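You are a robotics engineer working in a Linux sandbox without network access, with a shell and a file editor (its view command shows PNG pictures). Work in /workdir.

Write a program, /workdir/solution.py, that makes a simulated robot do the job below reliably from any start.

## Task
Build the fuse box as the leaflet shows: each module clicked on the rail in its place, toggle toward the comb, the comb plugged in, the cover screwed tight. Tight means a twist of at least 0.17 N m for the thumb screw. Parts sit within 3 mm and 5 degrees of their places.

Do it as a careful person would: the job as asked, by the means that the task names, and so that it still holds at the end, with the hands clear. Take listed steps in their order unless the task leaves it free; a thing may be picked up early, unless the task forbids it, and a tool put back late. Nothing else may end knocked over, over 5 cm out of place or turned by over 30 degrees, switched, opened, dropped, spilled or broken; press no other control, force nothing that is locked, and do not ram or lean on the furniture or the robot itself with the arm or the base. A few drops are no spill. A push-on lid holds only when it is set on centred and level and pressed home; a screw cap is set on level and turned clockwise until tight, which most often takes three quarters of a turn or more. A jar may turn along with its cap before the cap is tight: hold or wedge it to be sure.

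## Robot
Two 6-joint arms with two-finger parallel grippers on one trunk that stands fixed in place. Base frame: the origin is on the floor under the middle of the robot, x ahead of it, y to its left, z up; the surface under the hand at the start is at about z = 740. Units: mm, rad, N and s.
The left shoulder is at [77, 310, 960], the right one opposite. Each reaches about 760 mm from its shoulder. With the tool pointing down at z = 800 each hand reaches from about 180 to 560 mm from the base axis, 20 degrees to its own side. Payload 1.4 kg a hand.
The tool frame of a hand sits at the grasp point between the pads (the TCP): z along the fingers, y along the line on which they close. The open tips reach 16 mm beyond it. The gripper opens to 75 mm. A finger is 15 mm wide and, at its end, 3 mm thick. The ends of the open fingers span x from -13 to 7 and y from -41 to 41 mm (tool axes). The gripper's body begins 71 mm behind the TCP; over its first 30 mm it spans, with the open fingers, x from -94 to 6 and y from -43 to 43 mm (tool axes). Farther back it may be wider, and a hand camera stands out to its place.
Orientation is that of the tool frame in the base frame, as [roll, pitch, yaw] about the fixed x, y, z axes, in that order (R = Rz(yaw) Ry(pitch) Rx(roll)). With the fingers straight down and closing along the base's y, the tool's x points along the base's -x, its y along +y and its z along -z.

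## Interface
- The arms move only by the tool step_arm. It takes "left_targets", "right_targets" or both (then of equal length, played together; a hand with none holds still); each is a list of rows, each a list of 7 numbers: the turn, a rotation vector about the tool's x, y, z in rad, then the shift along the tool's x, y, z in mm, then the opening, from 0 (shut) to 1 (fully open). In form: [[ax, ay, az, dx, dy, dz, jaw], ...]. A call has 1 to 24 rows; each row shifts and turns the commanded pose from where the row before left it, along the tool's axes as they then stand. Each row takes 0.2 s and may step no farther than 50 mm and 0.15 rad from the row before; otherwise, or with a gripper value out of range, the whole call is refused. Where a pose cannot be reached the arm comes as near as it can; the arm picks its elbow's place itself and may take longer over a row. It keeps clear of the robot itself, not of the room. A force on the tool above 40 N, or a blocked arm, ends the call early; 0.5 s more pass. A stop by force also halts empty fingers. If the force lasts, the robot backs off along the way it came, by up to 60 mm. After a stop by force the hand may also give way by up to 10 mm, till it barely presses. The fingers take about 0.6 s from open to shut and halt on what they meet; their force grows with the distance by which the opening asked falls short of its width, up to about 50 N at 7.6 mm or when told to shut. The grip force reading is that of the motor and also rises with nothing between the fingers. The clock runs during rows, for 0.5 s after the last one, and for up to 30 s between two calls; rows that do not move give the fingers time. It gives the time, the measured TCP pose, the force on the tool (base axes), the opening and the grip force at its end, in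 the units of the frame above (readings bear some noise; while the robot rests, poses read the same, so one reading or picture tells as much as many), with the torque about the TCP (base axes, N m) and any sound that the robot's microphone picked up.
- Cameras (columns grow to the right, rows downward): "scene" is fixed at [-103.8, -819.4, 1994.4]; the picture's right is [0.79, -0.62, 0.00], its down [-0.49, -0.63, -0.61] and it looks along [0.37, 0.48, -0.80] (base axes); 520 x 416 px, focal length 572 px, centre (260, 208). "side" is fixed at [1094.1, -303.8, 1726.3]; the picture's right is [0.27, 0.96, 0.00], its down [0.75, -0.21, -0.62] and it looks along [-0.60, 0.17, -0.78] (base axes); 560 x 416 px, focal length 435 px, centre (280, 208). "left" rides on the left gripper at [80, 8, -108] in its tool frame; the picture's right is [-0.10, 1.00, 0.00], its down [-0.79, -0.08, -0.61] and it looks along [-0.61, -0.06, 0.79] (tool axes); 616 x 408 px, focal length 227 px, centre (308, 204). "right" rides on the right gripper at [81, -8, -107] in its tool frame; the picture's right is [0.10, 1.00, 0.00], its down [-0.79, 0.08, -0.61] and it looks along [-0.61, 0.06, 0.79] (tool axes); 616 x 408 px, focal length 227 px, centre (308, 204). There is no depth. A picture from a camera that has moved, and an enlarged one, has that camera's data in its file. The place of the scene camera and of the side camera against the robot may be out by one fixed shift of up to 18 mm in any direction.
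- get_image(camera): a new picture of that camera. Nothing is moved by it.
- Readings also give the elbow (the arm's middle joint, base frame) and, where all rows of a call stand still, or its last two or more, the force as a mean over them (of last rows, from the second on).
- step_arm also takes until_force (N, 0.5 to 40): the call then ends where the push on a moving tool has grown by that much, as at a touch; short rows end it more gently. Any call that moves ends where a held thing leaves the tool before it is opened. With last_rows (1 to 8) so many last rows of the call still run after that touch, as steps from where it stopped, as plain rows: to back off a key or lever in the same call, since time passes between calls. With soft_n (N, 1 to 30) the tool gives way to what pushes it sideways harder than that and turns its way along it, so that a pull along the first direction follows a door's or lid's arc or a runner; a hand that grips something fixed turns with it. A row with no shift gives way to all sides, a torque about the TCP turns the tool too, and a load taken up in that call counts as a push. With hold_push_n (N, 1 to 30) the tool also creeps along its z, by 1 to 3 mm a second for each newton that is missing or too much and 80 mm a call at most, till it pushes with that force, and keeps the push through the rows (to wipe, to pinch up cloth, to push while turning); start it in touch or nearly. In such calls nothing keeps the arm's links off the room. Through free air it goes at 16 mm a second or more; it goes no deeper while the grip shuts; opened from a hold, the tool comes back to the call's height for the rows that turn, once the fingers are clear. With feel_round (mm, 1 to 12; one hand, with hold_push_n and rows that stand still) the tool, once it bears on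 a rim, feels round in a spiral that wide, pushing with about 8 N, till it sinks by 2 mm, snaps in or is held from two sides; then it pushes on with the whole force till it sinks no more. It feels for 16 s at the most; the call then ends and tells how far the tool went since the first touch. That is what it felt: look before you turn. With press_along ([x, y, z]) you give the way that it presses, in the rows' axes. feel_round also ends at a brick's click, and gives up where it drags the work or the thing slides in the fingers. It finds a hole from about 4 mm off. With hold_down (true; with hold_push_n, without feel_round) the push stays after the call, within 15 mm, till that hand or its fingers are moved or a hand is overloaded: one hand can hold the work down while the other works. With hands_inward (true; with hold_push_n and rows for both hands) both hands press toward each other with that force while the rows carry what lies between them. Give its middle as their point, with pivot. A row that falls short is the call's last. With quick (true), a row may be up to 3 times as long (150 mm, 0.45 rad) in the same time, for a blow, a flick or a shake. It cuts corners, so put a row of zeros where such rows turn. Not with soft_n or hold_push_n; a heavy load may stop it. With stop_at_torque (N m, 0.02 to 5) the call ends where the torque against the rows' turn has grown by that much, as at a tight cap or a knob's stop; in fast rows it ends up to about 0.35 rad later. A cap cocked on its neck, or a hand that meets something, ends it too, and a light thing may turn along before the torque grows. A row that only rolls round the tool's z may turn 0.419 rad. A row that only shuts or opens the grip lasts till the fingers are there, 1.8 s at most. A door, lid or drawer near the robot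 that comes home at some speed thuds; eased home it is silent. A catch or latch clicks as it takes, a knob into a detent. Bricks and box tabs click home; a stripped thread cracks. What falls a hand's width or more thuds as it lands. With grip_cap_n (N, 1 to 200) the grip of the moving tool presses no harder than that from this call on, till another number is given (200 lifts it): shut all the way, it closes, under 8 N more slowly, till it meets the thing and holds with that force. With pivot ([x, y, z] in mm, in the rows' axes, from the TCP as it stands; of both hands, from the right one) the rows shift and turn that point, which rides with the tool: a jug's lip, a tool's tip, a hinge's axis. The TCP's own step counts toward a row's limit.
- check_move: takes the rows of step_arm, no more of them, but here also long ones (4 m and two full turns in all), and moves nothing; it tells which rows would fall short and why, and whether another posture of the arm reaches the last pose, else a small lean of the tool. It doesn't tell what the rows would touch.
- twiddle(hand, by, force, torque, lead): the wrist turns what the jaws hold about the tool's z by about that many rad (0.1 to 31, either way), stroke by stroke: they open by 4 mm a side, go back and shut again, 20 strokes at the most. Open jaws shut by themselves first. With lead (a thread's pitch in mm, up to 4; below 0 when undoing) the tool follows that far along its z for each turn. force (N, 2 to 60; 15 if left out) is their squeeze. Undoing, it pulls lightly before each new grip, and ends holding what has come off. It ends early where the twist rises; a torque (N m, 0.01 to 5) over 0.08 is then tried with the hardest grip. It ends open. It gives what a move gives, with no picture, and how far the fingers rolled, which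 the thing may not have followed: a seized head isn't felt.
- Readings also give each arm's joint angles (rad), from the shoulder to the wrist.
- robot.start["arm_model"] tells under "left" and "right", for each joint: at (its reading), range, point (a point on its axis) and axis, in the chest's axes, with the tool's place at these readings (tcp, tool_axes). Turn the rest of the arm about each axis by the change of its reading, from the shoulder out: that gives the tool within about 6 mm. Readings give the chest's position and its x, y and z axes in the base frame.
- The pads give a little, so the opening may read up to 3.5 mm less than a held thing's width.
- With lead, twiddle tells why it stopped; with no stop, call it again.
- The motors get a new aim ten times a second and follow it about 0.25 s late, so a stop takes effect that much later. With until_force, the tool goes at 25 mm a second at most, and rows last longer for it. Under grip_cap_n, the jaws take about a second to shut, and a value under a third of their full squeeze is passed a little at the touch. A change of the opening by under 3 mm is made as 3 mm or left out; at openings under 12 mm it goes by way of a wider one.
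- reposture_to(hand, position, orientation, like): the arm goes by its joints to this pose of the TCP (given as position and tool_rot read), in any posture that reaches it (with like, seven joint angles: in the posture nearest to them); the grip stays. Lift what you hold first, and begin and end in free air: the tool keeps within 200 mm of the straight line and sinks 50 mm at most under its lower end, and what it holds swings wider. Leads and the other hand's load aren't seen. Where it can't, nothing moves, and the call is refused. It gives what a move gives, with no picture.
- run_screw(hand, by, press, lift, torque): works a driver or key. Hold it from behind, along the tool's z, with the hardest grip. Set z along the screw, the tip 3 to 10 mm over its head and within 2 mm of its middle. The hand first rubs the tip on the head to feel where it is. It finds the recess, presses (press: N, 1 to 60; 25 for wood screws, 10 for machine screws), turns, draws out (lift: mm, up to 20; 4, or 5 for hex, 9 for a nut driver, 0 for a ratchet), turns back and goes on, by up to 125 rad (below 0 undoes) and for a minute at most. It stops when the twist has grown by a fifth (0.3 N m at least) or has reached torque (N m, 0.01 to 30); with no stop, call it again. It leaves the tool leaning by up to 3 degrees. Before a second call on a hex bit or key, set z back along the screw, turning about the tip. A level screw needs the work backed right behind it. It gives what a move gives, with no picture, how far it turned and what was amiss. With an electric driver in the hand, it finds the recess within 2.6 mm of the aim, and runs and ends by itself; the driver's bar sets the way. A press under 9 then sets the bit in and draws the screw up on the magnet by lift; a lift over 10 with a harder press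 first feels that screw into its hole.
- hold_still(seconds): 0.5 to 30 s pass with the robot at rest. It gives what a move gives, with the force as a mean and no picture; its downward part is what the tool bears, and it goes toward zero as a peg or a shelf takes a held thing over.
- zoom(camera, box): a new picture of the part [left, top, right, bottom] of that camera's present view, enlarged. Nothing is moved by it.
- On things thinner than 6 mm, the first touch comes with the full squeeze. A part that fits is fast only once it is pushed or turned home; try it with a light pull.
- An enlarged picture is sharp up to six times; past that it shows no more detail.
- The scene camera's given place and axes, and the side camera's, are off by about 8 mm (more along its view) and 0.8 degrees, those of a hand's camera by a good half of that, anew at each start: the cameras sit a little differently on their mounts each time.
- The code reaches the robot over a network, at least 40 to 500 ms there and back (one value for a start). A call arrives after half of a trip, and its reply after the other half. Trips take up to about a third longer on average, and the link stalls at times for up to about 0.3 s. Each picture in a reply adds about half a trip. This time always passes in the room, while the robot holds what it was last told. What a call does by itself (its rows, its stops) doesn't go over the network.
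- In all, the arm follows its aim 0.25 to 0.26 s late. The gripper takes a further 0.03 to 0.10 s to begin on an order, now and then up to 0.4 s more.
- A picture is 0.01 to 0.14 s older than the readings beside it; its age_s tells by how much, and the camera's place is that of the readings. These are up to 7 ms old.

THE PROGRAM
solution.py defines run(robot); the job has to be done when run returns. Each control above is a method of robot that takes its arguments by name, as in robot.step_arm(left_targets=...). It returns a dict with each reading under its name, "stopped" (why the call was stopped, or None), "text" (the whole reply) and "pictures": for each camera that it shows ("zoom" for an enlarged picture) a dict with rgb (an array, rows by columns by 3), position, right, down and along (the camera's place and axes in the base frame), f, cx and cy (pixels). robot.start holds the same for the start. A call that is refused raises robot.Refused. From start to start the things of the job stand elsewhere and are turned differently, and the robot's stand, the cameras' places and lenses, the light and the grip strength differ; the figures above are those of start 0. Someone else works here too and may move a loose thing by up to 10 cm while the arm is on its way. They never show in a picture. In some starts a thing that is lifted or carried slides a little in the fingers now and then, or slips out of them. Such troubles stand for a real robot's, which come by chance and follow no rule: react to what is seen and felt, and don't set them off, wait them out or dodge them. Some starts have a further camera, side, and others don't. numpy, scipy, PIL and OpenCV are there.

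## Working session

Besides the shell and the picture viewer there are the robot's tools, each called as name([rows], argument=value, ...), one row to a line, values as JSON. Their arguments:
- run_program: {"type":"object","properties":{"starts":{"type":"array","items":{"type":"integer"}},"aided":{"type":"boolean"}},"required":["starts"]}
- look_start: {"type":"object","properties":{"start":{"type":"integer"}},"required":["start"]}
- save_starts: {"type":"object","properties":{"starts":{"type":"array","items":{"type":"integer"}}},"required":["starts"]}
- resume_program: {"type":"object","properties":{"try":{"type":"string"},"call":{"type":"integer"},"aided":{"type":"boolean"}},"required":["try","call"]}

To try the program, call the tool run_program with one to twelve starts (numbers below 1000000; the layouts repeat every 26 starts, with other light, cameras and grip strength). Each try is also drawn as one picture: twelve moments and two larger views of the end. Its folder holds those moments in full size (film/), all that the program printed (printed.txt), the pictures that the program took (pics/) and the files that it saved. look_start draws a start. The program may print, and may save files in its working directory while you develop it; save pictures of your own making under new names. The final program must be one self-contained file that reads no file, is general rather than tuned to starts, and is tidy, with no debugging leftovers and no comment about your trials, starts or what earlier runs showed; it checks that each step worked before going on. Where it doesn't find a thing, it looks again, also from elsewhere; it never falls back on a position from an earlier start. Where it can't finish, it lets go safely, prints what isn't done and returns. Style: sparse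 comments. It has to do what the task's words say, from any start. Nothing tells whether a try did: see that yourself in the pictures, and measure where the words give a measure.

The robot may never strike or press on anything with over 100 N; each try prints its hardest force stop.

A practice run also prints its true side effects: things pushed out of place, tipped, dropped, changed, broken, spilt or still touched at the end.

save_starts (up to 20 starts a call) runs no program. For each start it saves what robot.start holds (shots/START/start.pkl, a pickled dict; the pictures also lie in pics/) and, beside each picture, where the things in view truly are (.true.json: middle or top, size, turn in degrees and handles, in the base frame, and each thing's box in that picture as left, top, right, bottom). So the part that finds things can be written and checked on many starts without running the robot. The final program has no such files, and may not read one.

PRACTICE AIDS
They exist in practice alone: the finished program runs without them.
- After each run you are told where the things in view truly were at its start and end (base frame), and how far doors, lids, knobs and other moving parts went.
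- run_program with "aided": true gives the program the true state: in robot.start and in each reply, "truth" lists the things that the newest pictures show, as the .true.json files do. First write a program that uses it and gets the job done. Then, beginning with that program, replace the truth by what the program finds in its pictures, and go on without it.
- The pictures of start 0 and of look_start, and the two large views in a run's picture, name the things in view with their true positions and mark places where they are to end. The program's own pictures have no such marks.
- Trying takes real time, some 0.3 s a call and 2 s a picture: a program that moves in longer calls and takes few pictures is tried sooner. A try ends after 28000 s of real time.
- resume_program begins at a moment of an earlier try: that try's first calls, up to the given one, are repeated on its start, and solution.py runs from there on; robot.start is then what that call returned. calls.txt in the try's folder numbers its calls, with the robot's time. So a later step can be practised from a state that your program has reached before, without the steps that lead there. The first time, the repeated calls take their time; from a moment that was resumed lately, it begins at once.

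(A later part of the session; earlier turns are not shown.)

```bash
cd /workdir/w/src; cat g_plan.py
```

```text
from f_scene import *

# ---------------------------------------------------------------- grasps

class Grasps:
    """The ways to pinch a shape, as tool poses in its frame.

    A pinch is a point, the closing axis, the width, the depths of the fingertips beyond the point,
    a cost, and whether the part can be fitted in that grip."""

    def __init__(self, shape, pinches, side=1.5):
        rows, part = [], [(shape, np.eye(4))]
        for point, axis, width, depths, cost, fitting in pinches:
            axis = unit(axis)
            first = unit(np.cross(axis, np.cross(-Z, axis))) if abs(axis[2]) < 0.9 else Y
            for k, flip, (rank, depth) in itertools.product(range(24), (1, -1), enumerate(depths)):
                G = tool_pose(point, rot(axis * k * 15 * DEG) @ first, flip * axis) @ shift(-side, 0, depth - 16)
                if (clearance([(fingers(width + 1.5), G)], part, 2) > -0.3 and clearance([(HAND, G)], part, 6) > 5
                        and clearance([(fingers(min(75, width + 8)), G)], part, 2) > 0.5):
                    rows.append((G, point, width, cost + 0.7 * rank, fitting))
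        self.G, self.point, self.width, self.cost, self.fitting = (np.array(column) for column in zip(*rows))
        self._crowded = {}

    def crowded(self, taker):
        """A quick test of which grasps are in the way of a second hand."""
        if taker not in self._crowded:
            M = inv(self.G[taker]) @ self.G
            out = M[:, 2, 2] > 0.6
            for k in np.flatnonzero(~out):
                tips, body = apply(M[k], fingers(self.width[k], self.width[k] + 8).skin), apply(M[k], HAND.skin[::2])
                out[k] = (fingers(self.width[taker], self.width[taker] + 12).distance(tips, 4).min() < 3
                          or HAND.distance(np.vstack([tips, body]), 25).min() < 24.9)
            self._crowded[taker] = out
        return self._crowded[taker]


def module_pinches(width):
    high = (-11, 11) if width > 30 else ()
    return ([((0, 0, 63), Y, 44.8, (8,), 0, True), ((0, 0, 38), X, width, (10,), 0.5, False), ((0, 0, 58), X, width, (10,), 1, False)]
            + [((x, 0, z), Y, 44.8, (5,), 1.5, False) for x in high for z in (62, 68)]
            + [((x, y, 25), Z, SHOULDER, (5,), 2, False) for x in high or (0,) for y in (-32, 32, -37, 37)])


PINCHES = {
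    MODULE: module_pinches(35.4),
    COMB: [((0, -10.9, 18), Y, 6.6, (4.5, 2), 0, True), ((0, -10.9, 20), Y, 6.6, (1.5,), 2.5, False), ((0, -4.5, 13.5), (0, 0.65, -0.76), 29, (7,), 4, False)]
    + [((x, -10.9, 18), Y, 6.6, (4.5, 2), 2, False) for x in (-25, 25, -48, 48)]
    + [((x, 0, 6.1), Z, 11.8, (6, 4), 1 + abs(x) / 36, False) for x in PITCH * np.arange(-3, 4)],
    COVER: [((x, y, 63), Y, 6.2, (6.5, 4), abs(y) / 20 + abs(x) / 8, True) for x in (0, -25, 25) for y in RIBS_Y],
    SCREW: [(p, rot(Z * deg * DEG) @ Y, width, depths, cost, cost == 0) for deg in range(0, 180, 30)
            for p, width, depths, cost in (((0, 0, 24), 24.4, (4,), 0), ((0, 0, 7), 4.4, (6,), 3))],
    **{shape: module_pinches(17.5) for shape in BREAKERS.values()},
    **{shape: [((x, 0, 21), Y, 11.9, (8, 4), abs(x) / 20, x == 0) for x in (0, -24, 24)]
       + [((x, 0, 14), Z, 28, (2.5,), 1 + abs(x) / 20, False) for x in (0, -24, 24)]
       + [((0, 0, 7), Y, 11.9, (7,), 2, False), ((0, 0, 21), X, 70, (7,), 9, False)] for shape in BARS.values()},
}


Step = collections.namedtuple("Step", "arm pinch tool end kind")


def tilt_of(tools):
    return np.degrees(np.arccos(np.clip(-tools[..., 2, 2], -1, 1)))


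# ---------------------------------------------------------------- planning

class Planner:
    """Plans the arms' ways, and the chain of grasps that takes a part to its place."""

    REGRASP, HANDOVER, BACK = 8.0, 14.0, 45.0
    SITES = list(itertools.product(range(270, 560, 30), range(-480, 481, 30)))
    AIR = [tool_pose((350, 0, 990), d, rot(unit(d) * deg * DEG) @ unit(np.cross(d, (0.3, 0.5, 0.8))))
           for d in np.array(list(itertools.product((-1, 0, 1), repeat=3)), float) if d.any() for deg in range(0, 360, 30)]

    def __init__(self, scene):
        self.scene, self.arms, self.tables = scene, scene.arms, {}
        self.random = np.random.default_rng(1)

    def grasps(self, thing):
        shape = BREAKERS["red"] if thing in self.scene.breakers else BARS["blue"] if thing in self.scene.bars else thing.shape
        if shape not in self.tables:
            self.tables[shape] = Grasps(shape, PINCHES[shape], 0 if shape is SCREW else 1.5)
        return self.tables[shape]

    @staticmethod
    def limbs(arm, q):
        points, axes, T = arm.kin.chain(q)
        down = rot(axes[1] * q[1:4].sum()) @ -Z
        return [(HAND, T), (FOREARM, tool_pose(points[2], points[3] - points[2], axes[1])), (WRIST, tool_pose(points[3], down, axes[1]))]

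    def obstacles(self, arm, without=(), alone=False):
        other = self.arms[arm is self.arms[0]]
        fixed = self.scene.solids([*without, arm.part]) + [(BACKDROP, np.eye(4))]
        return fixed if alone else fixed + self.limbs(other, other.q) + [(fingers(other.width), other.T)]

    @staticmethod
    def above(bodies):
        return min(apply(T, shape.corners)[:, 2].min() for shape, T in bodies) - TABLE

    def fits(self, arm, T, width, obstacles, wider=16, own=None):
        """The cost of the tightness of a grasp, on its way in and with the fingers open or shut."""
        least, jaw = 6.0, self.opening(T, width, wider, own)
        for back in (0, 18, self.BACK) if jaw else ():
            limbs = self.limbs(arm, arm.kin.reach(T @ shift(z=-back), arm.offset))
            tips = [(fingers(jaw if back else width, jaw), limbs[0][1])]
            least = min(least, clearance(limbs, obstacles, 12) - 5, clearance(tips, obstacles, 6))
            if least < 1.2:
                break
        return 0.5 * (6 - least) if jaw and least >= 1.2 else np.inf

    @staticmethod
    def opening(T, width, wider=16, own=None):
        """How far the fingers open to pass over a part, or None if they cannot."""
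        for jaw in np.minimum(75, width + wider + np.array([0, 8, 18])):
            if own is None or all(clearance([(fingers(jaw), T @ shift(z=-d))], [own], 3) > min(2, (75 - width) / 3) for d in (0, 10)):
                return float(jaw)
        return None

    def strain(self, arm, tools, level=None):
        """The cost of tool poses by reach, and by the room that they leave above the ground."""
        inside = arm.kin.inverse(tools, arm.offset)[1]
        cost = np.where(inside > 0.025, 4 * np.maximum(0, 1 - inside / 0.25) ** 2, np.inf)
        if level is not None:
            tips, body = (np.min(tools[..., 2, :3] @ s.corners.T, axis=-1) + tools[..., 2, 3] - level for s in (fingers(30), HAND))
            cost = np.where((tips > 1.2) & (body > 5), cost + np.maximum(0, 25 - body) / 8 + np.maximum(0, 4 - tips) / 2, np.inf)
        return cost

    def crowd(self, thing, keep_clear):
        """What a part must not be set down on or near. The cover may rest on a board."""
        return self.scene.solids([thing] + self.scene.boards * (thing is self.scene.cover)) + list(keep_clear or ())

    def stands(self, thing, keep_clear):
        """Poses in which a part may be set down: the roomiest places on either side, in all turns."""
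        scene, shape, others = self.scene, thing.shape, self.crowd(thing, keep_clear)
        radius = np.sort(shape.high - shape.low)[1:].mean() / 2
        points = np.array([(x, y, z) for x, y in self.SITES for z in (TABLE + 6, TABLE + 42)])
        room = np.min([s.distance(apply(inv(T), points), radius + 90) for s, T, _ in others], axis=0).reshape(-1, 2).min(axis=1)
        merit = np.where(room > radius + 14, room - 0.25 * np.abs(points[::2, 0] - 340) - 0.05 * np.abs(points[::2, 1]), -np.inf)
        sites, out = [], []
        for k in np.argsort(-merit)[:np.isfinite(merit).sum()]:
            near = [q for q in sites if (q[1] > 0) == (points[2 * k, 1] > 0)]
            if len(near) < 2 + 2 * (shape is COVER) and all(np.linalg.norm(points[2 * k] - q) > 70 for q in near):
                sites.append(points[2 * k])
        rests = [R for R in thing.rests[:1 if shape is COMB else 3] if abs(R[2]).max() > 0.99 and (R[2, 2] > -0.5 or shape is SCREW)]
        for p, R, deg in itertools.product(sites, rests, range(0, 20 if shape is SCREW else 360, 20)):
            T = thing.resting(rot(Z * deg * DEG) @ R, p)
            T[2, 3] += scene.ground(apply(T, shape.skin)).max() - TABLE
            if clearance([(shape, T)], others, 15) > 14 and clearance([(shape, shift(z=2) @ T)], scene.solids(scene.parts), 2) > 0:
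                out.append(T)
        return out

    def approaches(self, arm, thing, table):
        """Tool poses for each grasp of a resting part, square to it or askew, with their costs."""
        out = unit((thing.middle - arm.kin.points[0]) * [1, 1, 0])
        skews = np.array([pose(R=rot(np.cross(out, Z) * lean * DEG) @ rot(Z * yaw * DEG))
                          for lean in (0, 6, 12, 19, 26, 34) for yaw in (0, -12, 12, -25, 25)])
        square, points = thing.T @ table.G, apply(thing.T, table.point)
        tools = skews @ square[:, None]
        tools[..., :3, 3] += points[:, None] - np.einsum("vij,gj->gvi", skews[:, :3, :3], points)
        askew = np.degrees(np.arccos(np.clip(np.sum(tools[..., :3, 1] * square[:, None, :3, 1], axis=-1), -1, 1)))
        turned = np.degrees(np.arccos(np.clip((np.trace(skews, axis1=1, axis2=2) - 2) / 2, -1, 1)))
        cost = askew * (0.35 + table.width[:, None] / 30 + (thing.shape is SCREW)) + 0.15 * turned + (tilt_of(tools) / 35) ** 2
        return tools, cost + self.strain(arm, tools, self.scene.ground(thing.middle[None])[0] - 0.5)

    def chain(self, thing, keep_clear=None, shunned=(), without=()):
        """The cheapest series of Steps that takes a part to its place in the box, or with keep_clear
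        to anywhere on the table away from those shapes. None if there is none."""
        table, anywhere = self.grasps(thing), keep_clear is not None
        holder = next((arm for arm in self.arms if arm.part is thing), None)
        G = table.G.copy()
        if holder:
            G[holder.pinch] = inv(holder.grasp)
        goals = [] if anywhere else [self.scene.box.T @ thing.goal @ S for S in thing.spins[:2]]
        stands = self.stands(thing, keep_clear)
        air = [T @ shift(*-thing.shape.middle) for T in self.AIR[::12 if thing.shape is SCREW else 1]]
        poses, kind = np.array(goals + stands + air), np.repeat(["fit", "stand", "air"], [len(goals), len(stands), len(air)])
        obstacles = self.obstacles(self.arms[0], [thing, *without], alone=True)
        cost = np.empty((2, len(G), len(poses)), np.float32)
        for (a, arm), (p, T) in itertools.product(enumerate(self.arms), enumerate(poses)):
            tools = T @ G
            if kind[p] == "air":
                cost[a, :, p] = np.where(tools[:, 1, 2] * arm.sign < 0.05, self.strain(arm, tools, TRUNK.solids[0].corners[:, 2].max()), np.inf)
            elif kind[p] == "stand":
                cost[a, :, p] = (tilt_of(tools) / 35) ** 2 + self.strain(arm, tools, TABLE)
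            else:
                upright = table.fitting & (tilt_of(tools) < (10 if thing.shape is SCREW else 50))
                cost[a, :, p] = np.where(upright, (tilt_of(tools) / 12) ** 2 + 3 * self.strain(arm, tools), np.inf)
                for g in np.flatnonzero(np.isfinite(cost[a, :, p])):
                    cost[a, g, p] += self.fits(arm, tools[g], table.width[g], obstacles, 9)
        if holder:
            picks, entry = None, np.full((2, len(G), 1), np.inf)
            entry[self.arms.index(holder), holder.pinch] = 0
        else:
            picks, entry = map(np.array, zip(*(self.approaches(arm, thing, table) for arm in self.arms)))
            for arm, g in shunned:
                entry[self.arms.index(arm), g] += 12
        checked, banned = set(), np.zeros((len(G), len(G)), bool)
        for _ in range(120):
            value, choices = self.values(table, cost, kind, banned, anywhere)
            for _ in range(600):
                total = entry + (value + table.cost)[..., None]
                a, g, v = np.unravel_index(total.argmin(), total.shape)
                if not np.isfinite(total[a, g, v]):
                    return None
                if holder or (a, g, -1 - v) in checked:
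                    break
                checked.add((a, g, -1 - v))
                entry[a, g, v] += self.fits(self.arms[a], picks[a, g, v], table.width[g], obstacles, own=(thing.shape, thing.T))
            else:
                return None
            steps, sound, pick = [], True, None if holder else picks[a, g, v]
            for p, b, h in choices(a, g):
                arm, T = self.arms[a], poses[p]
                steps.append(Step(arm, g, pick, T, kind[p]))
                for c, k in [(a, g), (b, h)][:1 + (h >= 0)] if kind[p] == "stand" else []:
                    if (c, k, p) not in checked:
                        checked.add((c, k, p))
                        extra = self.fits(self.arms[c], T @ G[k], table.width[k], obstacles)
                        cost[c, k, p] += extra
                        if extra > 1.5:
                            cost[c][:, np.linalg.norm(poses[:, :2, 3] - T[:2, 3], axis=1) < 60] += 0.15
                            sound = False
                if kind[p] == "air" and self.clash(G[g], table.width[g], G[h], table.width[h]):
                    banned[g, h], sound = True, False
                elif kind[p] == "air" and not self.can_meet(arm, T @ G[g], T @ G[h], obstacles):
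                    cost[a, g, p], sound = np.inf, False
                a, g, pick = b, h, T @ G[h]
            if sound:
                return steps
        return None

    @staticmethod
    def clash(A, width, B, second_width):
        """Whether a second hand cannot come to a part beside the first."""
        first = [(fingers(width, width + 8), A)]
        second = [(fingers(second_width, second_width + 12), B @ shift(z=-d)) for d in (0, 20)]
        return (clearance([(HAND, A)], second + [(HAND, B)]) < 24.9 or clearance(first, [(HAND, B)]) < 24.9
                or clearance(first, second, 4) < 3)

    def can_meet(self, giver, A, B, obstacles):
        taker, first = self.arms[giver is self.arms[0]], self.limbs(giver, giver.kin.inverse(A)[0])
        for back in (0, 60):
            q, inside = taker.kin.inverse(B @ shift(z=-back), taker.offset)
            second = self.limbs(taker, q)
            if inside < 0.02 or clearance(first, second) < 22 or clearance(first + second, obstacles) < 20:
                return False
        return giver.kin.inverse(A @ shift(z=-45), giver.offset)[1] > 0.02

    def values(self, table, cost, kind, banned, anywhere):
        """Works back from the goal: what it costs to go on from each grasp of each arm, and the choices on the way."""
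        stand, air = np.flatnonzero(kind == "stand"), np.flatnonzero(kind == "air")
        ends, count = stand if anywhere else np.flatnonzero(kind == "fit"), len(table.G)
        value, choice = np.full((2, count), np.inf), np.full((2, count, 3), -1)
        levels, on_table = [], cost[:, :, stand]

        def offer(a, total, poses, arms, grasps):
            if len(poses):
                best = total.argmin(axis=1)
                better = total[np.arange(count), best] < value[a] - 1e-3
                value[a, better] = total[better, best[better]]
                choice[a, better] = np.column_stack(np.broadcast_arrays(poses, arms, grasps))[best[better]]

        for a in (0, 1):
            offer(a, cost[a][:, ends], ends, -1, -1)
        for _ in range(3):
            levels.append(choice.copy())
            fresh = (value + table.cost).astype(np.float32)
            onward = (on_table + fresh[..., None]).reshape(2 * count, len(stand))
            for a in (0, 1):
                offer(a, on_table[a] + onward.min(axis=0) + self.REGRASP, stand, *np.divmod(onward.argmin(axis=0), count))
                for h in np.argsort(fresh[1 - a])[:min(10, np.isfinite(fresh[1 - a]).sum())]:
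                    usable = air[np.isfinite(cost[1 - a, h, air])]
                    total = cost[a][:, usable] + (cost[1 - a, h, usable] + fresh[1 - a, h] + self.HANDOVER)
                    total[table.crowded(h) | banned[:, h]] = np.inf
                    offer(a, total, usable, 1 - a, h)

        def choices(a, g):
            for level in [choice] + levels[::-1]:
                if g >= 0:
                    p, a, g = level[a, g]
                    yield p, a, g
        return value, choices

    def room(self, arm, q, obstacles):
        bodies = self.limbs(arm, q)
        T = bodies[0][1]
        bodies += [(fingers(max(arm.width, arm.jaw)), T)] + ([(arm.part.shape, T @ arm.grasp)] if arm.part else [])
        return min(self.above(bodies), clearance(bodies, obstacles, 60))

    def route(self, arm, goal):
        """Joint angles, row by row, of a free way to the given ones."""
        start, obstacles = arm.q, self.obstacles(arm)
        ends = [(q, min(self.room(arm, q, obstacles), 18) - 2.5) for q in (start, goal)]
        levers = np.array([700, 700, 480, 300, 250, 150]) + (140 if arm.part is self.scene.cover else 0)

        def advance(a, b):
            """How far the straight way from a to b is free, as a share of it."""
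            t, done, length = 0.0, 0.0, np.linalg.norm((b - a) * levers) + 1e-6
            while done < 1:
                q = a + t * (b - a)
                spare = self.room(arm, q, obstacles) - min([18] + [least + 0.08 * np.linalg.norm((q - e) * levers) for e, least in ends])
                if spare < 0:
                    break
                done, t = t, min(1.0, t + (spare + 8) / length)
            return done

        def moved(q, up, back=0.0):
            return arm.kin.reach(shift(z=up) @ arm.kin.forward(q) @ shift(z=-back), arm.offset)

        def rows(corners):
            return [q for a, b in zip(corners, corners[1:]) for q in eased(a, b, levers)]

        for lifts in ((0, 0), (0, 60), (60, 0), (60, 60), (0, 130), (130, 60), (60, 130), (130, 130)):
            corners = [start] + [moved(q, mm) for q, mm in zip((start, goal), lifts) if mm] + [goal]
            if all(advance(a, b) == 1 for a, b in zip(corners, corners[1:])):
                return rows(corners)
        trees = [[start]], [[goal]]
        for k in range(240):
            own, other = trees[k % 2], trees[1 - k % 2]
            target = moved(own[self.random.integers(len(own))][-1], self.random.uniform(0, 120), self.random.uniform(0, 90))
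            target = arm.kin.clamp(target + self.random.normal(0, 0.35 * self.random.random(), 6) - arm.offset) + arm.offset
            for tree in (own, other):
                branch = min(tree, key=lambda b: np.linalg.norm((b[-1] - target) * levers))
                share = advance(branch[-1], target)
                target = branch[-1] + (share if share == 1 else 0.8 * share) * (target - branch[-1])
                if share < 0.1:
                    break
                tree.append(branch + [target])
            else:
                if share == 1:
                    rest, corners = trees[0][-1][1:] + trees[1][-1][-2::-1], [start]
                    while rest:
                        far = next(i for i in range(len(rest) - 1, -1, -1) if i == 0 or advance(corners[-1], rest[i]) == 1)
                        corners, rest = corners + [rest[far]], rest[far + 1:]
                    return rows(corners)
        return None


def eased(a, b, levers):
    steps = int(max(np.linalg.norm((b - a) * levers) / 40, np.abs(b - a).max() / 0.085)) + 2
    return [a + (b - a) * (0.5 * t + 0.25 - 0.25 * math.cos(math.pi * t)) for t in np.arange(1, steps + 1) / steps]
```

```bash
cd /workdir/w/src; cat h_job.py i_build.py
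```

```text
from g_plan import *

# ---------------------------------------------------------------- moving parts about

class Handler:
    """Finds parts, and picks them up, sets them down and passes them from hand to hand."""

    GRIP = 48.0
    SCANS = ((-25, 270, 1000, 0, 45), (-5, 310, 1090, 20, 45), (30, 410, 1030, 15, 45), (-5, 380, 1040, 15, -45))
    MORE_SCANS = ((35, 300, 1030, 0, -30), (-45, 330, 1040, 10, -40), (-30, 450, 1020, 25, 0), (10, 470, 1020, 25, 0), (0, 220, 1030, 0, 0))

    def __init__(self, robot):
        self.scene = Scene(robot)
        self.planner = Planner(self.scene)
        self.arms = self.scene.arms

    def other(self, arm):
        return self.arms[arm is self.arms[0]]

    def holder(self, thing):
        return next((arm for arm in self.arms if arm.part is thing), None)

    def check_hold(self, arm):
        if arm.part and arm.width < arm.held_width - 2.5:
            thing, arm.part.T = arm.part, arm.T @ arm.grasp
            arm.part = None
            raise Trouble(f"the {thing.name} slipped out of the fingers")

    def travel(self, arm, T, jaw=None, exact=False):
        arm.jaw = arm.jaw if jaw is None else jaw
        path = self.planner.route(arm, arm.kin.reach(T, arm.offset))
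        if path is None:
            raise Trouble("found no free way")
        stop = arm.follow(path)
        self.check_hold(arm)
        if stop:
            raise Trouble("the arm was stopped on its way")
        if exact:
            arm.resync(arm.aim)

    def slide(self, arm, T, mm=12.0):
        stop = arm.slide(T, mm)
        self.check_hold(arm)
        if stop:
            raise Trouble("the arm was stopped")

    def park(self, arm):
        T = pointing((240, arm.sign * 480, 1020), arm.sign * 45, 5, 0)
        if gap(arm.T, T)[0] > 40:
            self.travel(arm, T)

    @staticmethod
    def vantage(arm, point, roll, distance, tilt=0):
        """A tool pose from which the hand camera looks at a point."""
        for tilt in range(tilt, 60, 2):
            T = pointing((0, 0, 0), heading(point - arm.kin.points[0]) / DEG, tilt, roll * arm.sign)
            T[:3, 3] = point - T[:3, :3] @ (unit((-0.35, 0, 1)) * distance + arm.mount[:3, 3])
            if arm.kin.inverse(T, arm.offset)[1] > 0.1:
                return T
        return pointing(arm.kin.points[0] + 260 * unit((point - arm.kin.points[0]) * [1, 1, 0]) + 110 * Z,
                        heading(point - arm.kin.points[0]) / DEG, 0, roll * arm.sign)

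    def scans(self, places, arms=None):
        views = []
        for arm in arms or self.arms:
            self.park(self.other(arm))
            for facing, r, z, tilt, roll in places:
                p = arm.kin.points[0] * [1, 1, 0] + rot(Z * facing * arm.sign * DEG) @ (r, 0, z)
                self.travel(arm, pointing(p, facing * arm.sign, tilt, roll * arm.sign), 10)
                views.append(arm.scan())
        return views

    def survey(self):
        scene = self.scene
        for arm in self.arms:
            arm.resync(arm.motors)
            arm.find_mount()
        views, close = self.scans(self.SCANS), []
        scene.detect_box(views)
        if scene.box.T is None:
            views += self.scans(self.MORE_SCANS)
            scene.detect_box(views)
        if scene.box.T is None:
            raise Trouble("the box was not found")
        for arm in self.arms[::-1]:
            self.park(self.other(arm))
            for roll, distance, tilt in ((-60, 280, 15), (0, 460, 20), (55, 280, 22)):
                self.travel(arm, self.vantage(arm, scene.box.middle, roll, distance, tilt))
                close.append(arm.look(apply(scene.box.T, BOX.corners), 45))
        scene.calibrate(close + views)
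        scene.balance(close + views)
        scene.detect_all(views)
        if any(thing.T is None for thing in scene.parts):
            views += self.scans(self.MORE_SCANS)
            scene.calibrate(views)
            scene.detect_all(views)

    def find(self, thing):
        """Looks for a part around where it last was, and then everywhere."""
        scene, views = self.scene, []
        if thing.T is not None:
            near, thing.T = np.array([*thing.middle[:2], TABLE + 15]), None
            arm = self.arms[int(near[1] < 0)]
            self.park(self.other(arm))
            for roll, distance in ((0, 340), (65, 330), (-65, 330)):
                self.travel(arm, self.vantage(arm, near, roll, distance), 10)
                views.append(arm.scan())
                thing.T = None
                if scene.detect(views, thing) > 0.38:
                    break
        for places in (self.SCANS, self.MORE_SCANS):
            if thing.T is None:
                views += self.scans(places)
                scene.detect(views, thing)
        if thing.T is None:
            raise Trouble(f"the {thing.name} was not found")

    def view_of(self, arm, thing, border=12.0):
        return arm.look(apply(self.scene.place_of(thing), thing.shape.corners), border, 1.6 if thing.shape is SCREW else 4)

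    def pick(self, thing, step):
        """Picks a part up. Returns False, with the part untouched, where it does not lie as the step assumed."""
        scene, arm, table = self.scene, step.arm, self.planner.grasps(thing)
        planned, G, width = thing.T, inv(thing.T) @ step.tool, table.width[step.pinch]
        self.park(self.other(arm))
        self.travel(arm, step.tool @ shift(z=-75), self.planner.opening(step.tool, width, 16, (thing.shape, thing.T)), True)
        for border, mm, back in ((35, 25, 30), (12, 5, 26)):
            if scene.track(self.view_of(arm, thing, border), thing, mm) < 0.3:
                self.slide(arm, shift(z=40) @ arm.T @ shift(z=-20))
                self.find(thing)
                return False
            thing.T = min((thing.T @ S for S in thing.spins), key=lambda T: gap(T, planned)[1])
            if thing.shape is SCREW:
                thing.T[:3, :3] = swing(planned[:3, 2], thing.T[:3, 2]) @ planned[:3, :3]
            far, angle = gap(thing.T @ G, step.tool)
            if far > 14 or angle > 12 * DEG:
                return False
            if border > 12:
                self.slide(arm, thing.T @ G @ shift(z=-back))
        goal = arm.kin.forward(arm.kin.reach(thing.T @ G, arm.offset))
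        fine = min(1.2, (arm.jaw - width) / 7)
        arm.settle(goal @ shift(z=-26), fine, 3, 1.5)
        self.slide(arm, goal @ shift(z=-10), 6)
        arm.settle(goal @ shift(z=-10), fine, 2, 1.5, tries=2)
        self.slide(arm, goal, 4)
        arm.settle(goal, 1.2, 1.2, 1.5, tries=2)
        print("at grasp", pose_error(goal, arm.T) * [1, 1, 1, 57, 57, 57])
        self.close(arm, thing, step.pinch, thing.T)
        self.slide(arm, shift(z=15) @ arm.T, 5)
        self.slide(arm, shift(z=45) @ arm.T)
        self.see_grip(arm)
        return True

    def close(self, arm, thing, pinch, T):
        """Shuts the fingers on a part at a pose, and takes the part to have lined up with them."""
        table, jaw = self.planner.grasps(thing), arm.jaw
        arm.grip(0, grip_cap_n=self.GRIP)
        print("closed", thing.name, arm.width, "of", table.width[pinch])
        if not max(0.8, table.width[pinch] - 4.5) < arm.width < table.width[pinch] + 7:
            arm.grip(jaw)
            self.slide(arm, arm.T @ shift(z=-45))
            raise Trouble(f"the fingers missed the {thing.name}")
        M, point = inv(arm.T) @ T, table.point[pinch]
        M = turn(rotvec(swing(M[:3, :3] @ table.G[pinch, :3, 1], Y)), apply(M, point)) @ M
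        arm.part, arm.pinch, arm.held_width, arm.grasp = thing, pinch, arm.width, shift(y=-apply(M, point)[1]) @ M

    def see_grip(self, arm):
        """Looks at the held part. Returns False if it proves to be the other way round."""
        thing, view = arm.part, self.view_of(arm, arm.part, 15)
        self.scene.see_held(view)
        if not thing.is_reversed(view, arm.T @ arm.grasp):
            return True
        arm.grasp = arm.grasp @ thing.twin
        table = self.planner.grasps(thing)
        off = np.array([gap(G, inv(arm.grasp)) for G in table.G]) @ (1, 60)
        arm.pinch = int(np.argmin(off + 10 * np.abs(table.width - table.width[arm.pinch])))
        self.scene.see_held(view)
        return False

    def lower(self, arm, goal, beyond, point=(0, 0, 0)):
        """Goes down to a tool pose and on until something bears the hand. Returns how far above the pose that is."""
        arm.settle(shift(z=7) @ goal, 0.8, 2, 1, point, tries=3)
        for depth in np.arange(0, beyond + 1, 3.5):
            arm.follow(arm.line(shift(z=-depth) @ goal, 2.5, start=shift(z=min(7, 3.5 - depth) if depth else 7) @ goal), free=False)
            height = apply(arm.T, point)[2] - apply(goal, point)[2]
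            if height > 3.5 - depth:
                break
        return height

    def release(self, arm, wider=14.0, back=45.0):
        thing = arm.part
        arm.relax()
        thing.T, arm.part = arm.T @ arm.grasp, None
        arm.grip(min(75, self.planner.grasps(thing).width[arm.pinch] + wider))
        arm.send([arm.aim], still=1)
        self.slide(arm, arm.T @ shift(z=-18), 5)
        self.slide(arm, arm.T @ shift(z=18 - back))

    def set_down(self, step):
        arm, thing = step.arm, step.arm.part
        self.park(self.other(arm))
        self.travel(arm, shift(z=35) @ step.end @ inv(arm.grasp), exact=True)
        if not self.see_grip(arm):
            return False
        goal = step.end @ inv(arm.grasp)
        self.slide(arm, shift(z=9) @ goal, 8)
        print("set down", thing.name, round(self.lower(arm, goal, 18), 1), pose_error(goal, arm.T) * [1, 1, 1, 57, 57, 57])
        self.release(arm)
        if self.scene.track(self.view_of(arm, thing, 30), thing, 10) < 0.3:
            self.find(thing)
        return True

    def hand_over(self, step, after):
        scene, giver, taker, thing = self.scene, step.arm, after.arm, step.arm.part
        table = self.planner.grasps(thing)
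        self.park(taker)
        self.travel(giver, step.end @ inv(giver.grasp))
        if not self.see_grip(giver):
            return
        T, G = giver.T @ giver.grasp, table.G[after.pinch]
        self.travel(taker, T @ G @ shift(z=-65), min(75, table.width[after.pinch] + 14), True)
        for mm, back in ((14, 28), (4, 24)):
            score, T = scene.see_offered(taker.look(apply(T, thing.shape.corners), mm + 10), giver, T, mm)
            if score < 0.25:
                self.slide(taker, taker.T @ shift(z=-40))
                raise Trouble(f"the {thing.name} was not seen in the other hand")
            self.slide(taker, T @ G @ shift(z=-back), 8)
        taker.settle(T @ G @ shift(z=-24), 1, 1, 1.2)
        self.slide(taker, T @ G, 4)
        taker.settle(T @ G, 0.8, 0.8, 1.2, tries=3)
        self.close(taker, thing, after.pinch, T)
        self.release(giver, 8)
        self.check_hold(taker)
        self.see_grip(taker)
        self.park(giver)

    def bring(self, thing, keep_clear=None):
        """Gets a part into a grip in which it can be fitted, or sets it down out of the way. Returns the last step."""
        shunned = []
        for _ in range(12):
            if thing.T is None and not self.holder(thing):
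                self.find(thing)
            steps = self.planner.chain(thing, keep_clear, shunned)
            print("chain", thing.name, steps and [f"{s.arm.name} {self.planner.grasps(thing).width[s.pinch]} {s.kind}" for s in steps])
            if steps is None:
                raise Trouble(f"found no way to handle the {thing.name}")
            step = steps[0]
            if not self.holder(thing):
                self.pick(thing, step)
            elif step.kind == "air":
                self.hand_over(step, steps[1])
            elif step.kind == "fit":
                return step
            elif self.set_down(step) and len(steps) == 1:
                return step
        raise Trouble(f"could not get a good grip on the {thing.name}")


# ---------------------------------------------------------------- bringing the box within reach

class Mover(Handler):
    WALL = np.array([0, -83.5, 35.0])

    def corridor(self, station):
        return [(BOX, blend(self.scene.box.T, station, t), 0) for t in np.linspace(0.15, 1, 8)]

    def blockers(self, station):
        return [t for t in self.scene.things[1:] if t.T is not None and not t.seated
                and clearance([(t.shape, t.T)], self.corridor(station)) < (8 if t in self.scene.boards else 12)]

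    def choose_station(self):
        """The place for the box within reach of both hands that needs the least cleared away."""
        def cost(station):
            blockers = self.blockers(station)
            return (sum(100 if t in self.scene.boards else 3 if t in self.scene.screws else 2 for t in blockers)
                    + abs(station[1, 3] - 20) / 25 + abs(station[0, 3] - 335) / 15)
        return min((pose((x, y, TABLE), rot(-Z * math.pi / 2)) for x in (335, 350, 365) for y in range(-40, 71, 10)), key=cost)

    def hold_on_box(self, station):
        """An arm and a grasp on the box's near wall, and the way that it can draw the box."""
        planner, box = self.planner, self.scene.box
        obstacles = planner.obstacles(self.arms[0], [box], alone=True)
        for share in (1.0, 0.75, 0.5, 0.3):
            way, options = [blend(box.T, station, t) for t in np.linspace(0, share, 5)], []
            for arm, tilt, lean, flip in itertools.product(self.arms, range(-45, 46, 5), (0, 5, 10, 15, 20), (1, -1)):
                G = turn(Y * tilt * DEG, self.WALL) @ turn(X * lean * DEG, self.WALL) @ tool_pose(self.WALL + 9 * Z, -Z, Y * flip)
                options.append((planner.strain(arm, np.array(way) @ G, TABLE + 17).max() + abs(tilt) / 30 + lean / 6, arm, G))
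            for cost, arm, G in sorted(options, key=lambda o: o[0]):
                if cost < np.inf and all(planner.fits(arm, T @ G, 3, obstacles, 24) < np.inf for T in way[::-1]):
                    return arm, G, way
        raise Trouble("found no way to take hold of the box")

    def drag_box(self, station):
        scene, box = self.scene, self.scene.box
        arm, G, way = self.hold_on_box(station)
        self.park(self.other(arm))
        self.travel(arm, box.T @ G @ shift(z=-70), 27)
        seen = scene.see_box(arm.look(), 12)
        if seen is None or gap(seen, way[0])[0] > 20:
            return
        self.slide(arm, seen @ G @ shift(z=-25))
        arm.settle(seen @ G @ shift(z=-25), 2, 3, 2)
        self.slide(arm, seen @ G, 6)
        arm.grip(0, grip_cap_n=35)
        print("box wall", arm.width)
        for T in way[1:]:
            if arm.follow(arm.line(T @ G, 15), free=False):
                break
        box.T = levelled(arm.T @ inv(G))
        scene.calibration.forget_box()
        arm.relax()
        arm.grip(27)
        self.slide(arm, arm.T @ shift(z=-40))
        self.slide(arm, shift(z=70) @ arm.T, 20)
        scene.see_box(arm.look(), 25)

    def station_box(self):
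        """Draws the box to where the hands can work on it from straight above."""
        scene, station = self.scene, self.choose_station()
        for _ in range(12):
            far, angle = gap(scene.box.T, station)
            print("box at", scene.box.T[:2, 3], heading(scene.box.T[:3, 0]) / DEG, "station", station[:2, 3])
            if far < 20 and angle < 6 * DEG:
                return
            blockers = [t for t in self.blockers(station) if t in scene.parts]
            if blockers:
                self.bring(blockers[0], self.corridor(station))
            else:
                self.drag_box(station)
        raise Trouble("the box could not be drawn near")
from h_job import *

# ---------------------------------------------------------------- the job

class Job(Mover):
    def sight(self, arm):
        """Looks at the held part and its place. Returns the tool pose that would put it there."""
        scene, thing = self.scene, arm.part
        B = scene.see_box(arm.look())
        if B is None:
            raise Trouble("the box was not seen")
        view = arm.look(np.vstack([apply(T, thing.shape.corners) for T in (B @ thing.goal, arm.T @ arm.grasp)]), 14,
                        1.8 if thing.shape is SCREW else 3.0)
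        scene.see_held(view)
        seen = Guess(B, 1.0, 0.15, apply(thing.goal, thing.shape.middle))
        fit([(view, BOX, seen, scene.solids([scene.box], 1.0))], 2)
        return min((seen.T @ thing.goal @ S @ inv(arm.grasp) for S in thing.spins), key=lambda T: gap(T, arm.T)[1])

    @staticmethod
    def miss(arm, goal):
        """Where the held part is against its place: shift and turn in base axes."""
        return pose_error(arm.T @ arm.grasp, goal @ arm.grasp)

    def align(self, arm, goal, height, aside=(0, 0, 0), tolerance=0.6):
        """Brings the held part to a height over its place, by sight. Returns the tool pose that puts it there."""
        lift = shift(z=height) @ shift(*aside)
        for _ in range(4):
            arm.settle(lift @ goal, tolerance, 1.0, 0.6, arm.grasp[:3, 3], tries=4)
            goal = self.sight(arm)
            miss = self.miss(arm, lift @ goal)
            print("aligned", height, miss * [1, 1, 1, 57, 57, 57])
            if np.abs(miss[:2]).max() < 1.6 * tolerance and np.abs(miss[3:]).max() < 1.0 * DEG:
                break
        return goal

    def approach(self, step, height, aside=(0, 0, 0)):
        arm = step.arm
        self.park(self.other(arm))
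        self.travel(arm, shift(z=height + 30) @ step.end @ inv(arm.grasp), exact=True)
        self.see_grip(arm)
        goal = self.sight(arm)
        self.slide(arm, shift(z=height + 1) @ shift(*aside) @ goal, 8)
        return goal

    def feed(self, arm, goal, rim, bottom=-3.0):
        """Lowers the held part in short steps until it is borne. Returns its height over its place."""
        wanted = self.miss(arm, goal)[2]
        while wanted > bottom:
            wanted -= 2.0
            arm.follow(arm.line(shift(z=wanted) @ goal, 3), free=wanted > rim)
            self.check_hold(arm)
            print("  feed", wanted, self.miss(arm, goal) * [1, 1, 1, 57, 57, 57], arm.force)
            if self.miss(arm, goal)[2] > wanted + 5:
                break
        return self.miss(arm, goal)[2]

    def press(self, arm, goal, forces, depth=-99.0):
        """Pushes down ever harder until something clicks or the part is low enough."""
        base, arm.heard = arm.aim, ""
        for force in forces:
            stop = arm.push(-force * Z, base)
            print("  press", force, self.miss(arm, goal) * [1, 1, 1, 57, 57, 57], arm.force)
            if stop or arm.heard or self.miss(arm, goal)[2] < depth:
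                break
        if not stop:
            arm.send([base])
        return bool(arm.heard)

    def enter(self, arm, goal, rim, depth):
        """Gets the held part past the rim of its place, down to a depth."""
        for _ in range(6):
            goal = self.align(arm, goal, rim + 3.5)
            if self.feed(arm, goal, rim) > depth:
                self.press(arm, goal, (4, 8), depth)
            if self.miss(arm, goal)[2] < depth:
                return goal
            self.slide(arm, shift(z=rim + 4) @ goal, 3)
        raise Trouble(f"the {arm.part.name} would not go into its place")

    def inspect(self, arm, thing):
        """Where a part is against its place, as the arm's camera shows both."""
        scene = self.scene
        B = scene.see_box(arm.look())
        view = self.view_of(arm, thing, 20)
        guess = Guess(B @ thing.goal, 3, 2, thing.shape.middle)
        others = scene.solids([thing], 0.0)
        fit([(view, thing.shape, guess, others)], 5)
        score = agreement(view, thing.shape, guess.T, others)[0]
        print("inspect", thing.name, score, guess.offset() * [1, 1, 1, 57, 57, 57])
        snap(view, [(thing.shape, guess.T, others)], "inspect")

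    def fit_bar(self, step):
        arm, thing, rim = step.arm, step.arm.part, SOCKET_TOP - FLOOR
        goal = self.enter(arm, self.approach(step, rim + 4), rim, 4)
        self.press(arm, goal, (5, 10))
        self.release(arm, 8)
        thing.seated = True
        self.inspect(arm, thing)

    def fit_module(self, step):
        arm, thing, rim = step.arm, step.arm.part, RAIL_TOP - SEAT
        aside = 2.5 * self.scene.box.T[:3, 0]
        if thing is self.scene.module:
            goal = self.approach(step, 26, aside)
        else:
            goal = self.align(arm, self.approach(step, 80, aside), 80, aside, 1.0)
            self.slide(arm, shift(z=26) @ shift(*aside) @ goal, 6)
        goal = self.align(arm, goal, 25)
        self.slide(arm, shift(z=rim + 5) @ goal, 3)
        goal = self.enter(arm, goal, rim, 4)
        print("click", self.press(arm, goal, (8, 13, 18, 23, 28, 33)))
        self.release(arm, 8)
        thing.seated = True
        self.inspect(arm, thing)
```

```bash
cd /workdir; cat solution.py; echo ------; cat w/exp/harness.py; echo -----; cat w/show.py; ls w/exp runs | head -120
```

```text
import sys;sys.path[:0]=['/workdir/w/exp']
from harness import *
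def run(robot):
    J=begin(robot,'022_start0/state443');S=J.scene
    def f():
        for a in J.arms: a.lead=a.LEAD.copy();a.resync(a.aim)
        for th in [S.module]+S.breakers[:2]:
            st=J.bring(th);mark(J,'holding');J.fit_module(st);mark(J,th.name)
    guarded(J,f)
------
import sys,pickle,time,os,json,traceback,builtins,glob,io
os.environ['OMP_NUM_THREADS']='1'
sys.path[:0]=['/workdir/w/src','/workdir/w','/workdir/w/exp']
import importlib
TOP=importlib.import_module(sorted(os.path.basename(f)[:-3] for f in glob.glob('/workdir/w/src/?_*.py'))[-1])
globals().update({k:v for k,v in vars(TOP).items() if not k.startswith('__')})
np.set_printoptions(precision=1,suppress=True,linewidth=190)
SHAPES={k:v for k,v in vars(TOP).items() if isinstance(v,Shape)}
SHAPES.update({'BRK'+k:v for k,v in BREAKERS.items()});SHAPES.update({'BAR'+k:v for k,v in BARS.items()})
class Proxy:
    def __init__(s,r,n=0): s.r,s.n,s.start,s.Refused,s.t,s.truth=r,n,r.start,r.Refused,r.start['t'],r.start.get('truth')
    def __getattr__(s,k):
        f=getattr(s.r,k)
        def call(**a):
            s.n+=1;o=f(**a);s.t=o.get('t',s.t);s.last=o
            if o.get('truth'): s.truth=o['truth']
            h=[l for l in o['text'].splitlines() if l.startswith('heard')]
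            if h: print(*h)
            if k not in('step_arm','zoom','get_image','reposture_to'): print(k,[l for l in o['text'].splitlines() if not l.startswith(('t:','left','right','chest'))])
            return o
        return call
R=[None]
class P(pickle.Pickler):
    def persistent_id(s,o):
        if isinstance(o,Proxy): return 'robot'
        if isinstance(o,Shape):
            for k,v in SHAPES.items():
                if v is o: return k
            for k,v in FINGERS.items():
                if v is o: return k
class U(pickle.Unpickler):
    def find_class(s,m,n): return getattr(TOP,n) if m[1:2]=='_' else super().find_class(m,n)
    def persistent_load(s,k): return R[0] if k=='robot' else SHAPES[k] if isinstance(k,str) else fingers(2*k[0],2*k[1])
def dump(o,f):
    with open(f,'wb') as h: P(h).dump(o)
def undump(f): return U(open(f,'rb')).load()
def mark(job,name=''):
    for a in job.arms: a.reply=None
    t,job.planner.tables=job.planner.tables,{}
    dump((job,R[0].n),f'state{R[0].n}.pkl');job.planner.tables=t;print('== STATE',name)
_print=builtins.print
def _p(*a,**k): _print(f'[{R[0].n}]' if R[0] else '',*[round(float(x),2) if isinstance(x,(float,np.floating)) else x for x in a],**k,flush=True)
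def draw(view,items,name=''):
    k=1.0 if view.size[0]>900 else 1.5
    im=cv2.resize(view.rgb,None,fx=k,fy=k,interpolation=cv2.INTER_CUBIC)
    for shape,T,others in items:
        o=Outline(view,shape,T,others,most=300)
        if not o.count: continue
        o.measure(view,0,3); s=np.max(o.fits*np.exp(-.5*(o.offsets/1.2)**2),1)
        for p,q in zip((o.uv+.5)*k-.5,s): cv2.circle(im,(int(p[0]*16),int(p[1]*16)),14,(0,255,0) if q>.3 else (255,0,255),-1,cv2.LINE_AA,4)
    cv2.putText(im,name,(5,22),0,.7,(255,255,0),2);return im
LOG={}
def snap(view,items,name=''):
    n=getattr(view,'n',R[0].n);v=copy.copy(view);v.arm=None;v._levels=[];v._blobs={};v.eye=Guess(view.eye.T);v.rgb=cv2.imencode('.png',view.rgb)[1]
    os.makedirs('v',exist_ok=True);dump((v,items,name),f'v/{n:04d}_{name.replace(" ","_")}.pkl')
def wrap_(cls,name,after):
    f=getattr(cls,name)
    def g(s,*a,**k):
        o=f(s,*a,**k);after(s,o,*a);return o
    setattr(cls,name,g)
def hook():
    builtins.snap=snap
    builtins.print=_p
    wrap_(Arm,'view',lambda s,o,*a:setattr(o,'n',R[0].n))
    wrap_(Scene,'track',lambda s,o,v,t,*a:snap(v,[(t.shape,t.T,s.solids([t],1.))],'track '+t.name))
    wrap_(Scene,'see_box',lambda s,o,v,*a:snap(v,[(BOX,s.box.T if o is None else o,s.solids([s.box],2.))],'box'))
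    f=Scene.see_held
    def g(v):
        o=f(v);snap(v,[(v.arm.part.shape,v.eye.T@inv(v.arm.mount)@v.arm.grasp,[])],'held');return o
    Scene.see_held=staticmethod(g)
    wrap_(Scene,'see_offered',lambda s,o,v,g,*a:snap(v,[(g.part.shape,o[1],[])],'offered'))
def begin(robot,state=None):
    R[0]=Proxy(robot);hook()
    if state is None: return None
    job,R[0].n=undump('/workdir/runs/'+state+'.pkl');job.__class__=Job
    class F: start=pickle.load(open('/workdir/shots/0/start.pkl','rb'))
    fresh=Job(F)
    for a,b in zip([job,job.scene,job.planner]+job.arms+job.scene.things,[fresh,fresh.scene,fresh.planner]+fresh.arms+fresh.scene.things):
        for k,v in vars(b).items():
            if k not in vars(a) or k in('rests','mark'): setattr(a,k,v)
    for a,b in zip(job.scene.things,fresh.scene.things):
        if a.goal is not None: a.goal=min((t.goal for t in fresh.scene.parts if t.name==a.name),key=lambda g:gap(g,a.goal)[0])
    return job
def report(S):
    for t in S.things:
        if t.T is not None: print('  ',t.name,t.middle,'up',t.T[2,:3].round(1),'yaw',heading(t.T[:3,0])/DEG)
        else: print('  ',t.name,'MISSING')
def rel(a,goal):
    E=inv(goal@a.grasp)@a.T@a.grasp;return np.r_[E[:3,3],rotvec(E)/DEG]

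def guarded(J,f):
    try: f()
    except Exception: _print(''.join(traceback.format_exc().splitlines(True)[-9:]));mark(J,'crash')
-----
import sys;sys.path[:0]=['/workdir/w/exp']
from harness import *
from util import tile
def loadv(f):
    v,items,name=undump(f);v.rgb=cv2.imdecode(v.rgb,1);return v,items,name
if __name__=='__main__':
    run=glob.glob(f'/workdir/runs/{sys.argv[1]}*')[0];ims=[]
    for n in sys.argv[2:]:
        L=[loadv(f) for f in sorted(glob.glob(f'{run}/v/{int(n):04d}_*'))]
        im=draw(L[0][0],[(s,L[0][0].eye.T@inv(v.eye.T)@T,o) for v,it,_ in L for s,T,o in it],f'{n} '+','.join(x[2] for x in L))
        ims.append(im if len(sys.argv)<4 else cv2.resize(im,(770,510) if len(sys.argv)<7 else (560,371),interpolation=cv2.INTER_AREA))
    cv2.imwrite('/workdir/w/o.png',tile(ims,min(len(ims),2 if len(ims)<5 else 3))[...,::-1])
runs:
002_start6
004_start2
005_start2
005_start21
006_start2
006_start25
006_start7
007_start2
007_start7
008_start10
008_start2
009_start10
010_start0
010_start1
010_start13
010_start17
010_start25
010_start3
010_start4
010_start5
010_start8
011_start1
012_start13
013_start13
014_start0
014_start11
014_start13
014_start14
014_start17
014_start2
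014_start20
014_start22
014_start25
014_start6
014_start7
014_start9
015_start1
015_start10
015_start12
015_start3
015_start4
015_start5
015_start8
016_start15
016_start16
016_start18
016_start19
016_start21
016_start23
016_start24
017_start0
017_start13
018_start0
019_start0
020_start0
021_start0
022_start0
023_start0
024_start0
025_start0

w/exp:
__pycache__
a.log
an1.py
an2.py
an3.py
an4.py
an5.py
an6.py
an7.py
an8.py
b.log
base.py
boxfit.pkl
cal2.pkl
cal21.pkl
cover_opt.py
d1.py
d2.py
d3.py
det0.pkl
det11.pkl
det13.pkl
det14.pkl
det17.pkl
det2.pkl
det20.pkl
det22.pkl
det25.pkl
det6.pkl
det7.pkl
det9.pkl
dev.py
dims.py
harness.py
m_box.py
m_box2.py
m_fing.py
m_parts.py
maps.py
off.py
p1.py
p2.py
p3.py
pall.sh
par.sh
q.py
t1.py
t10.py
t11.py
t12.py
t13.py
t2.py
t3.py
t4.py
t5.py
t6.py
t7.py
```

```bash
cd /workdir; ls runs/025_start0/v | tail -12; tail -30 runs/025_start0/printed.txt; ls start0 start0/pics; cat w/util.py
```

```text
0453_track_earth_leakage_module.pkl
0464_held.pkl
0467_held.pkl
0471_offered.pkl
0473_offered.pkl
0485_held.pkl
0492_held.pkl
0493_box.pkl
0494_held.pkl
0500_box.pkl
0501_held.pkl
0506_box.pkl
[461] closed earth leakage module 50.2 of 50.0
[464] held earth leakage module 0.21 0.57 [-0.7  0.1 -0.7 -0.3 -0.1 -0.1]
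[464] chain earth leakage module ['left 50.0 air', 'right 44.8 fit']
[467] held earth leakage module 0.76 0.79 [0. 0. 0. 0. 0. 0.]
[471] offered 0.58 [ 1.9 -1.2  1.   1.5  0.  -0.8]
[473] offered 0.53 [-0.7  0.1  0.5  0.1  0.   0.1]
[479] closed earth leakage module 44.5 of 44.8
[485] held earth leakage module 0.25 0.55 [ 1.2 -0.5  0.5  0.5  0.1  0. ]
[485] reversal earth leakage module -0.67
[488] chain earth leakage module ['right 44.8 fit']
[488] == STATE holding
[492] held earth leakage module 0.56 0.59 [0. 0. 0. 0. 0. 0.]
[492] reversal earth leakage module -0.75
[493] box right 0.59 off [-0.2  3.8  2.3] [14.3  9.7  4. ] surprise 1.2
[494] held earth leakage module 0.59 0.62 [0. 0. 0. 0. 0. 0.]
[500] box right 0.54 off [1.5 2.5 1.7] [16.3  5.9  1.5] surprise 0.9
[501] held earth leakage module 0.61 0.64 [0. 0. 0. 0. 0. 0.]
[501] aligned 25 [-2.4 -1.  -1.7 -0.2  0.3 -0. ]
[506] box not seen 0.0
    st=J.bring(th);mark(J,'holding');J.fit_module(st);mark(J,th.name)
                                     ~~~~~~~~~~~~^^^^
  File "/workdir/w/src/i_build.py", line 108, in fit_module
    goal = self.align(arm, goal, 25)
  File "/workdir/w/src/i_build.py", line 29, in align
    goal = self.sight(arm)
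  File "/workdir/w/src/i_build.py", line 11, in sight
    raise Trouble("the box was not seen")
e_arm.Trouble: the box was not seen

[506] == STATE crash
start0:
pics

start0/pics:
000_left.json
000_left.png
000_right.json
000_right.png
000_scene.json
000_scene.png
000_side.json
000_side.png
import pickle, json, glob, numpy as np, cv2
def load(s):
    return pickle.load(open(f'/workdir/shots/{s}/start.pkl','rb'))
def truth(s):
    out={}
    for f in glob.glob(f'/workdir/shots/{s}/pics/*.true.json'):
        for t in json.load(open(f))['things']:
            out[(t['name'],tuple(t['centre']))]=t
    return sorted(out.values(), key=lambda t:t['name'])
def save(name, rgb, k=1):
    if k!=1: rgb=cv2.resize(rgb,None,fx=k,fy=k,interpolation=cv2.INTER_CUBIC if k>1 else cv2.INTER_AREA)
    cv2.imwrite(f'/workdir/w/{name}', rgb[...,::-1])
def tile(ims, cols):
    h=max(i.shape[0] for i in ims); w=max(i.shape[1] for i in ims)
    rows=(len(ims)+cols-1)//cols
    o=np.zeros((rows*h,cols*w,3),np.uint8)
    for k,i in enumerate(ims):
        o[k//cols*h:k//cols*h+i.shape[0],k%cols*w:k%cols*w+i.shape[1]]=i
    return o
def pics_of(run,h='right'):
    return [l for l in pickle.load(open(f'/workdir/runs/{run}/{h}.pkl','rb')) if l['tag']=='pic']
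def loadpic(f):
    c=json.load(open(f.replace('.png','.json'))); c={k:np.array(v) if isinstance(v,list) else v for k,v in c.items()}
    c['rgb']=cv2.imread(f)[...,::-1].copy(); return c
def prj(c,P):
    d=np.asarray(P,float)-c['position'];z=d@c['along']
    return np.stack([c['cx']+c['f']*(d@c['right'])/z,c['cy']+c['f']*(d@c['down'])/z],-1)
def ortho(cs,T,xr,yr,k=4,grid=10):
    xs=np.arange(xr[0],xr[1],1/k);ys=np.arange(yr[1],yr[0],-1/k)
    G=np.stack([*np.meshgrid(xs,ys),np.zeros((len(ys),len(xs)))],-1)@T[:3,:3].T+T[:3,3]
    out=np.zeros(G.shape,np.uint8)
    for c in cs:
        uv=(prj(c,G)-0.5).astype(np.float32);H,W=c['rgb'].shape[:2]
        ok=(uv[...,0]>0)&(uv[...,0]<W-1)&(uv[...,1]>0)&(uv[...,1]<H-1)
        out[ok]=cv2.remap(c['rgb'],uv[...,0],uv[...,1],cv2.INTER_CUBIC)[ok]
    for x in range(int(np.ceil(xr[0]/grid))*grid,int(xr[1]),grid):
        for y in range(int(np.ceil(yr[0]/grid))*grid,int(yr[1]),grid):
            cv2.circle(out,(int((x-xr[0])*k),int((yr[1]-y)*k)),2 if (x%50==0 and y%50==0) else 1,(255,0,255),-1)
        if x%20==0: cv2.putText(out,str(x),(int((x-xr[0])*k)-8,12),0,0.4,(255,255,0),1)
    for y in range(int(np.ceil(yr[0]/grid))*grid,int(yr[1]),grid):
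        if y%20==0: cv2.putText(out,str(y),(0,int((yr[1]-y)*k)+4),0,0.4,(255,255,0),1)
    return out
```

View /workdir/start0/pics/000_side.png

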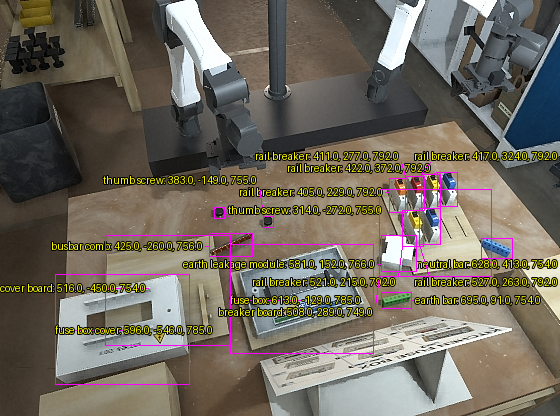

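```bash
cd /workdir/w; python show.py 025 493 494 500 506
```

```text
(no output)
```

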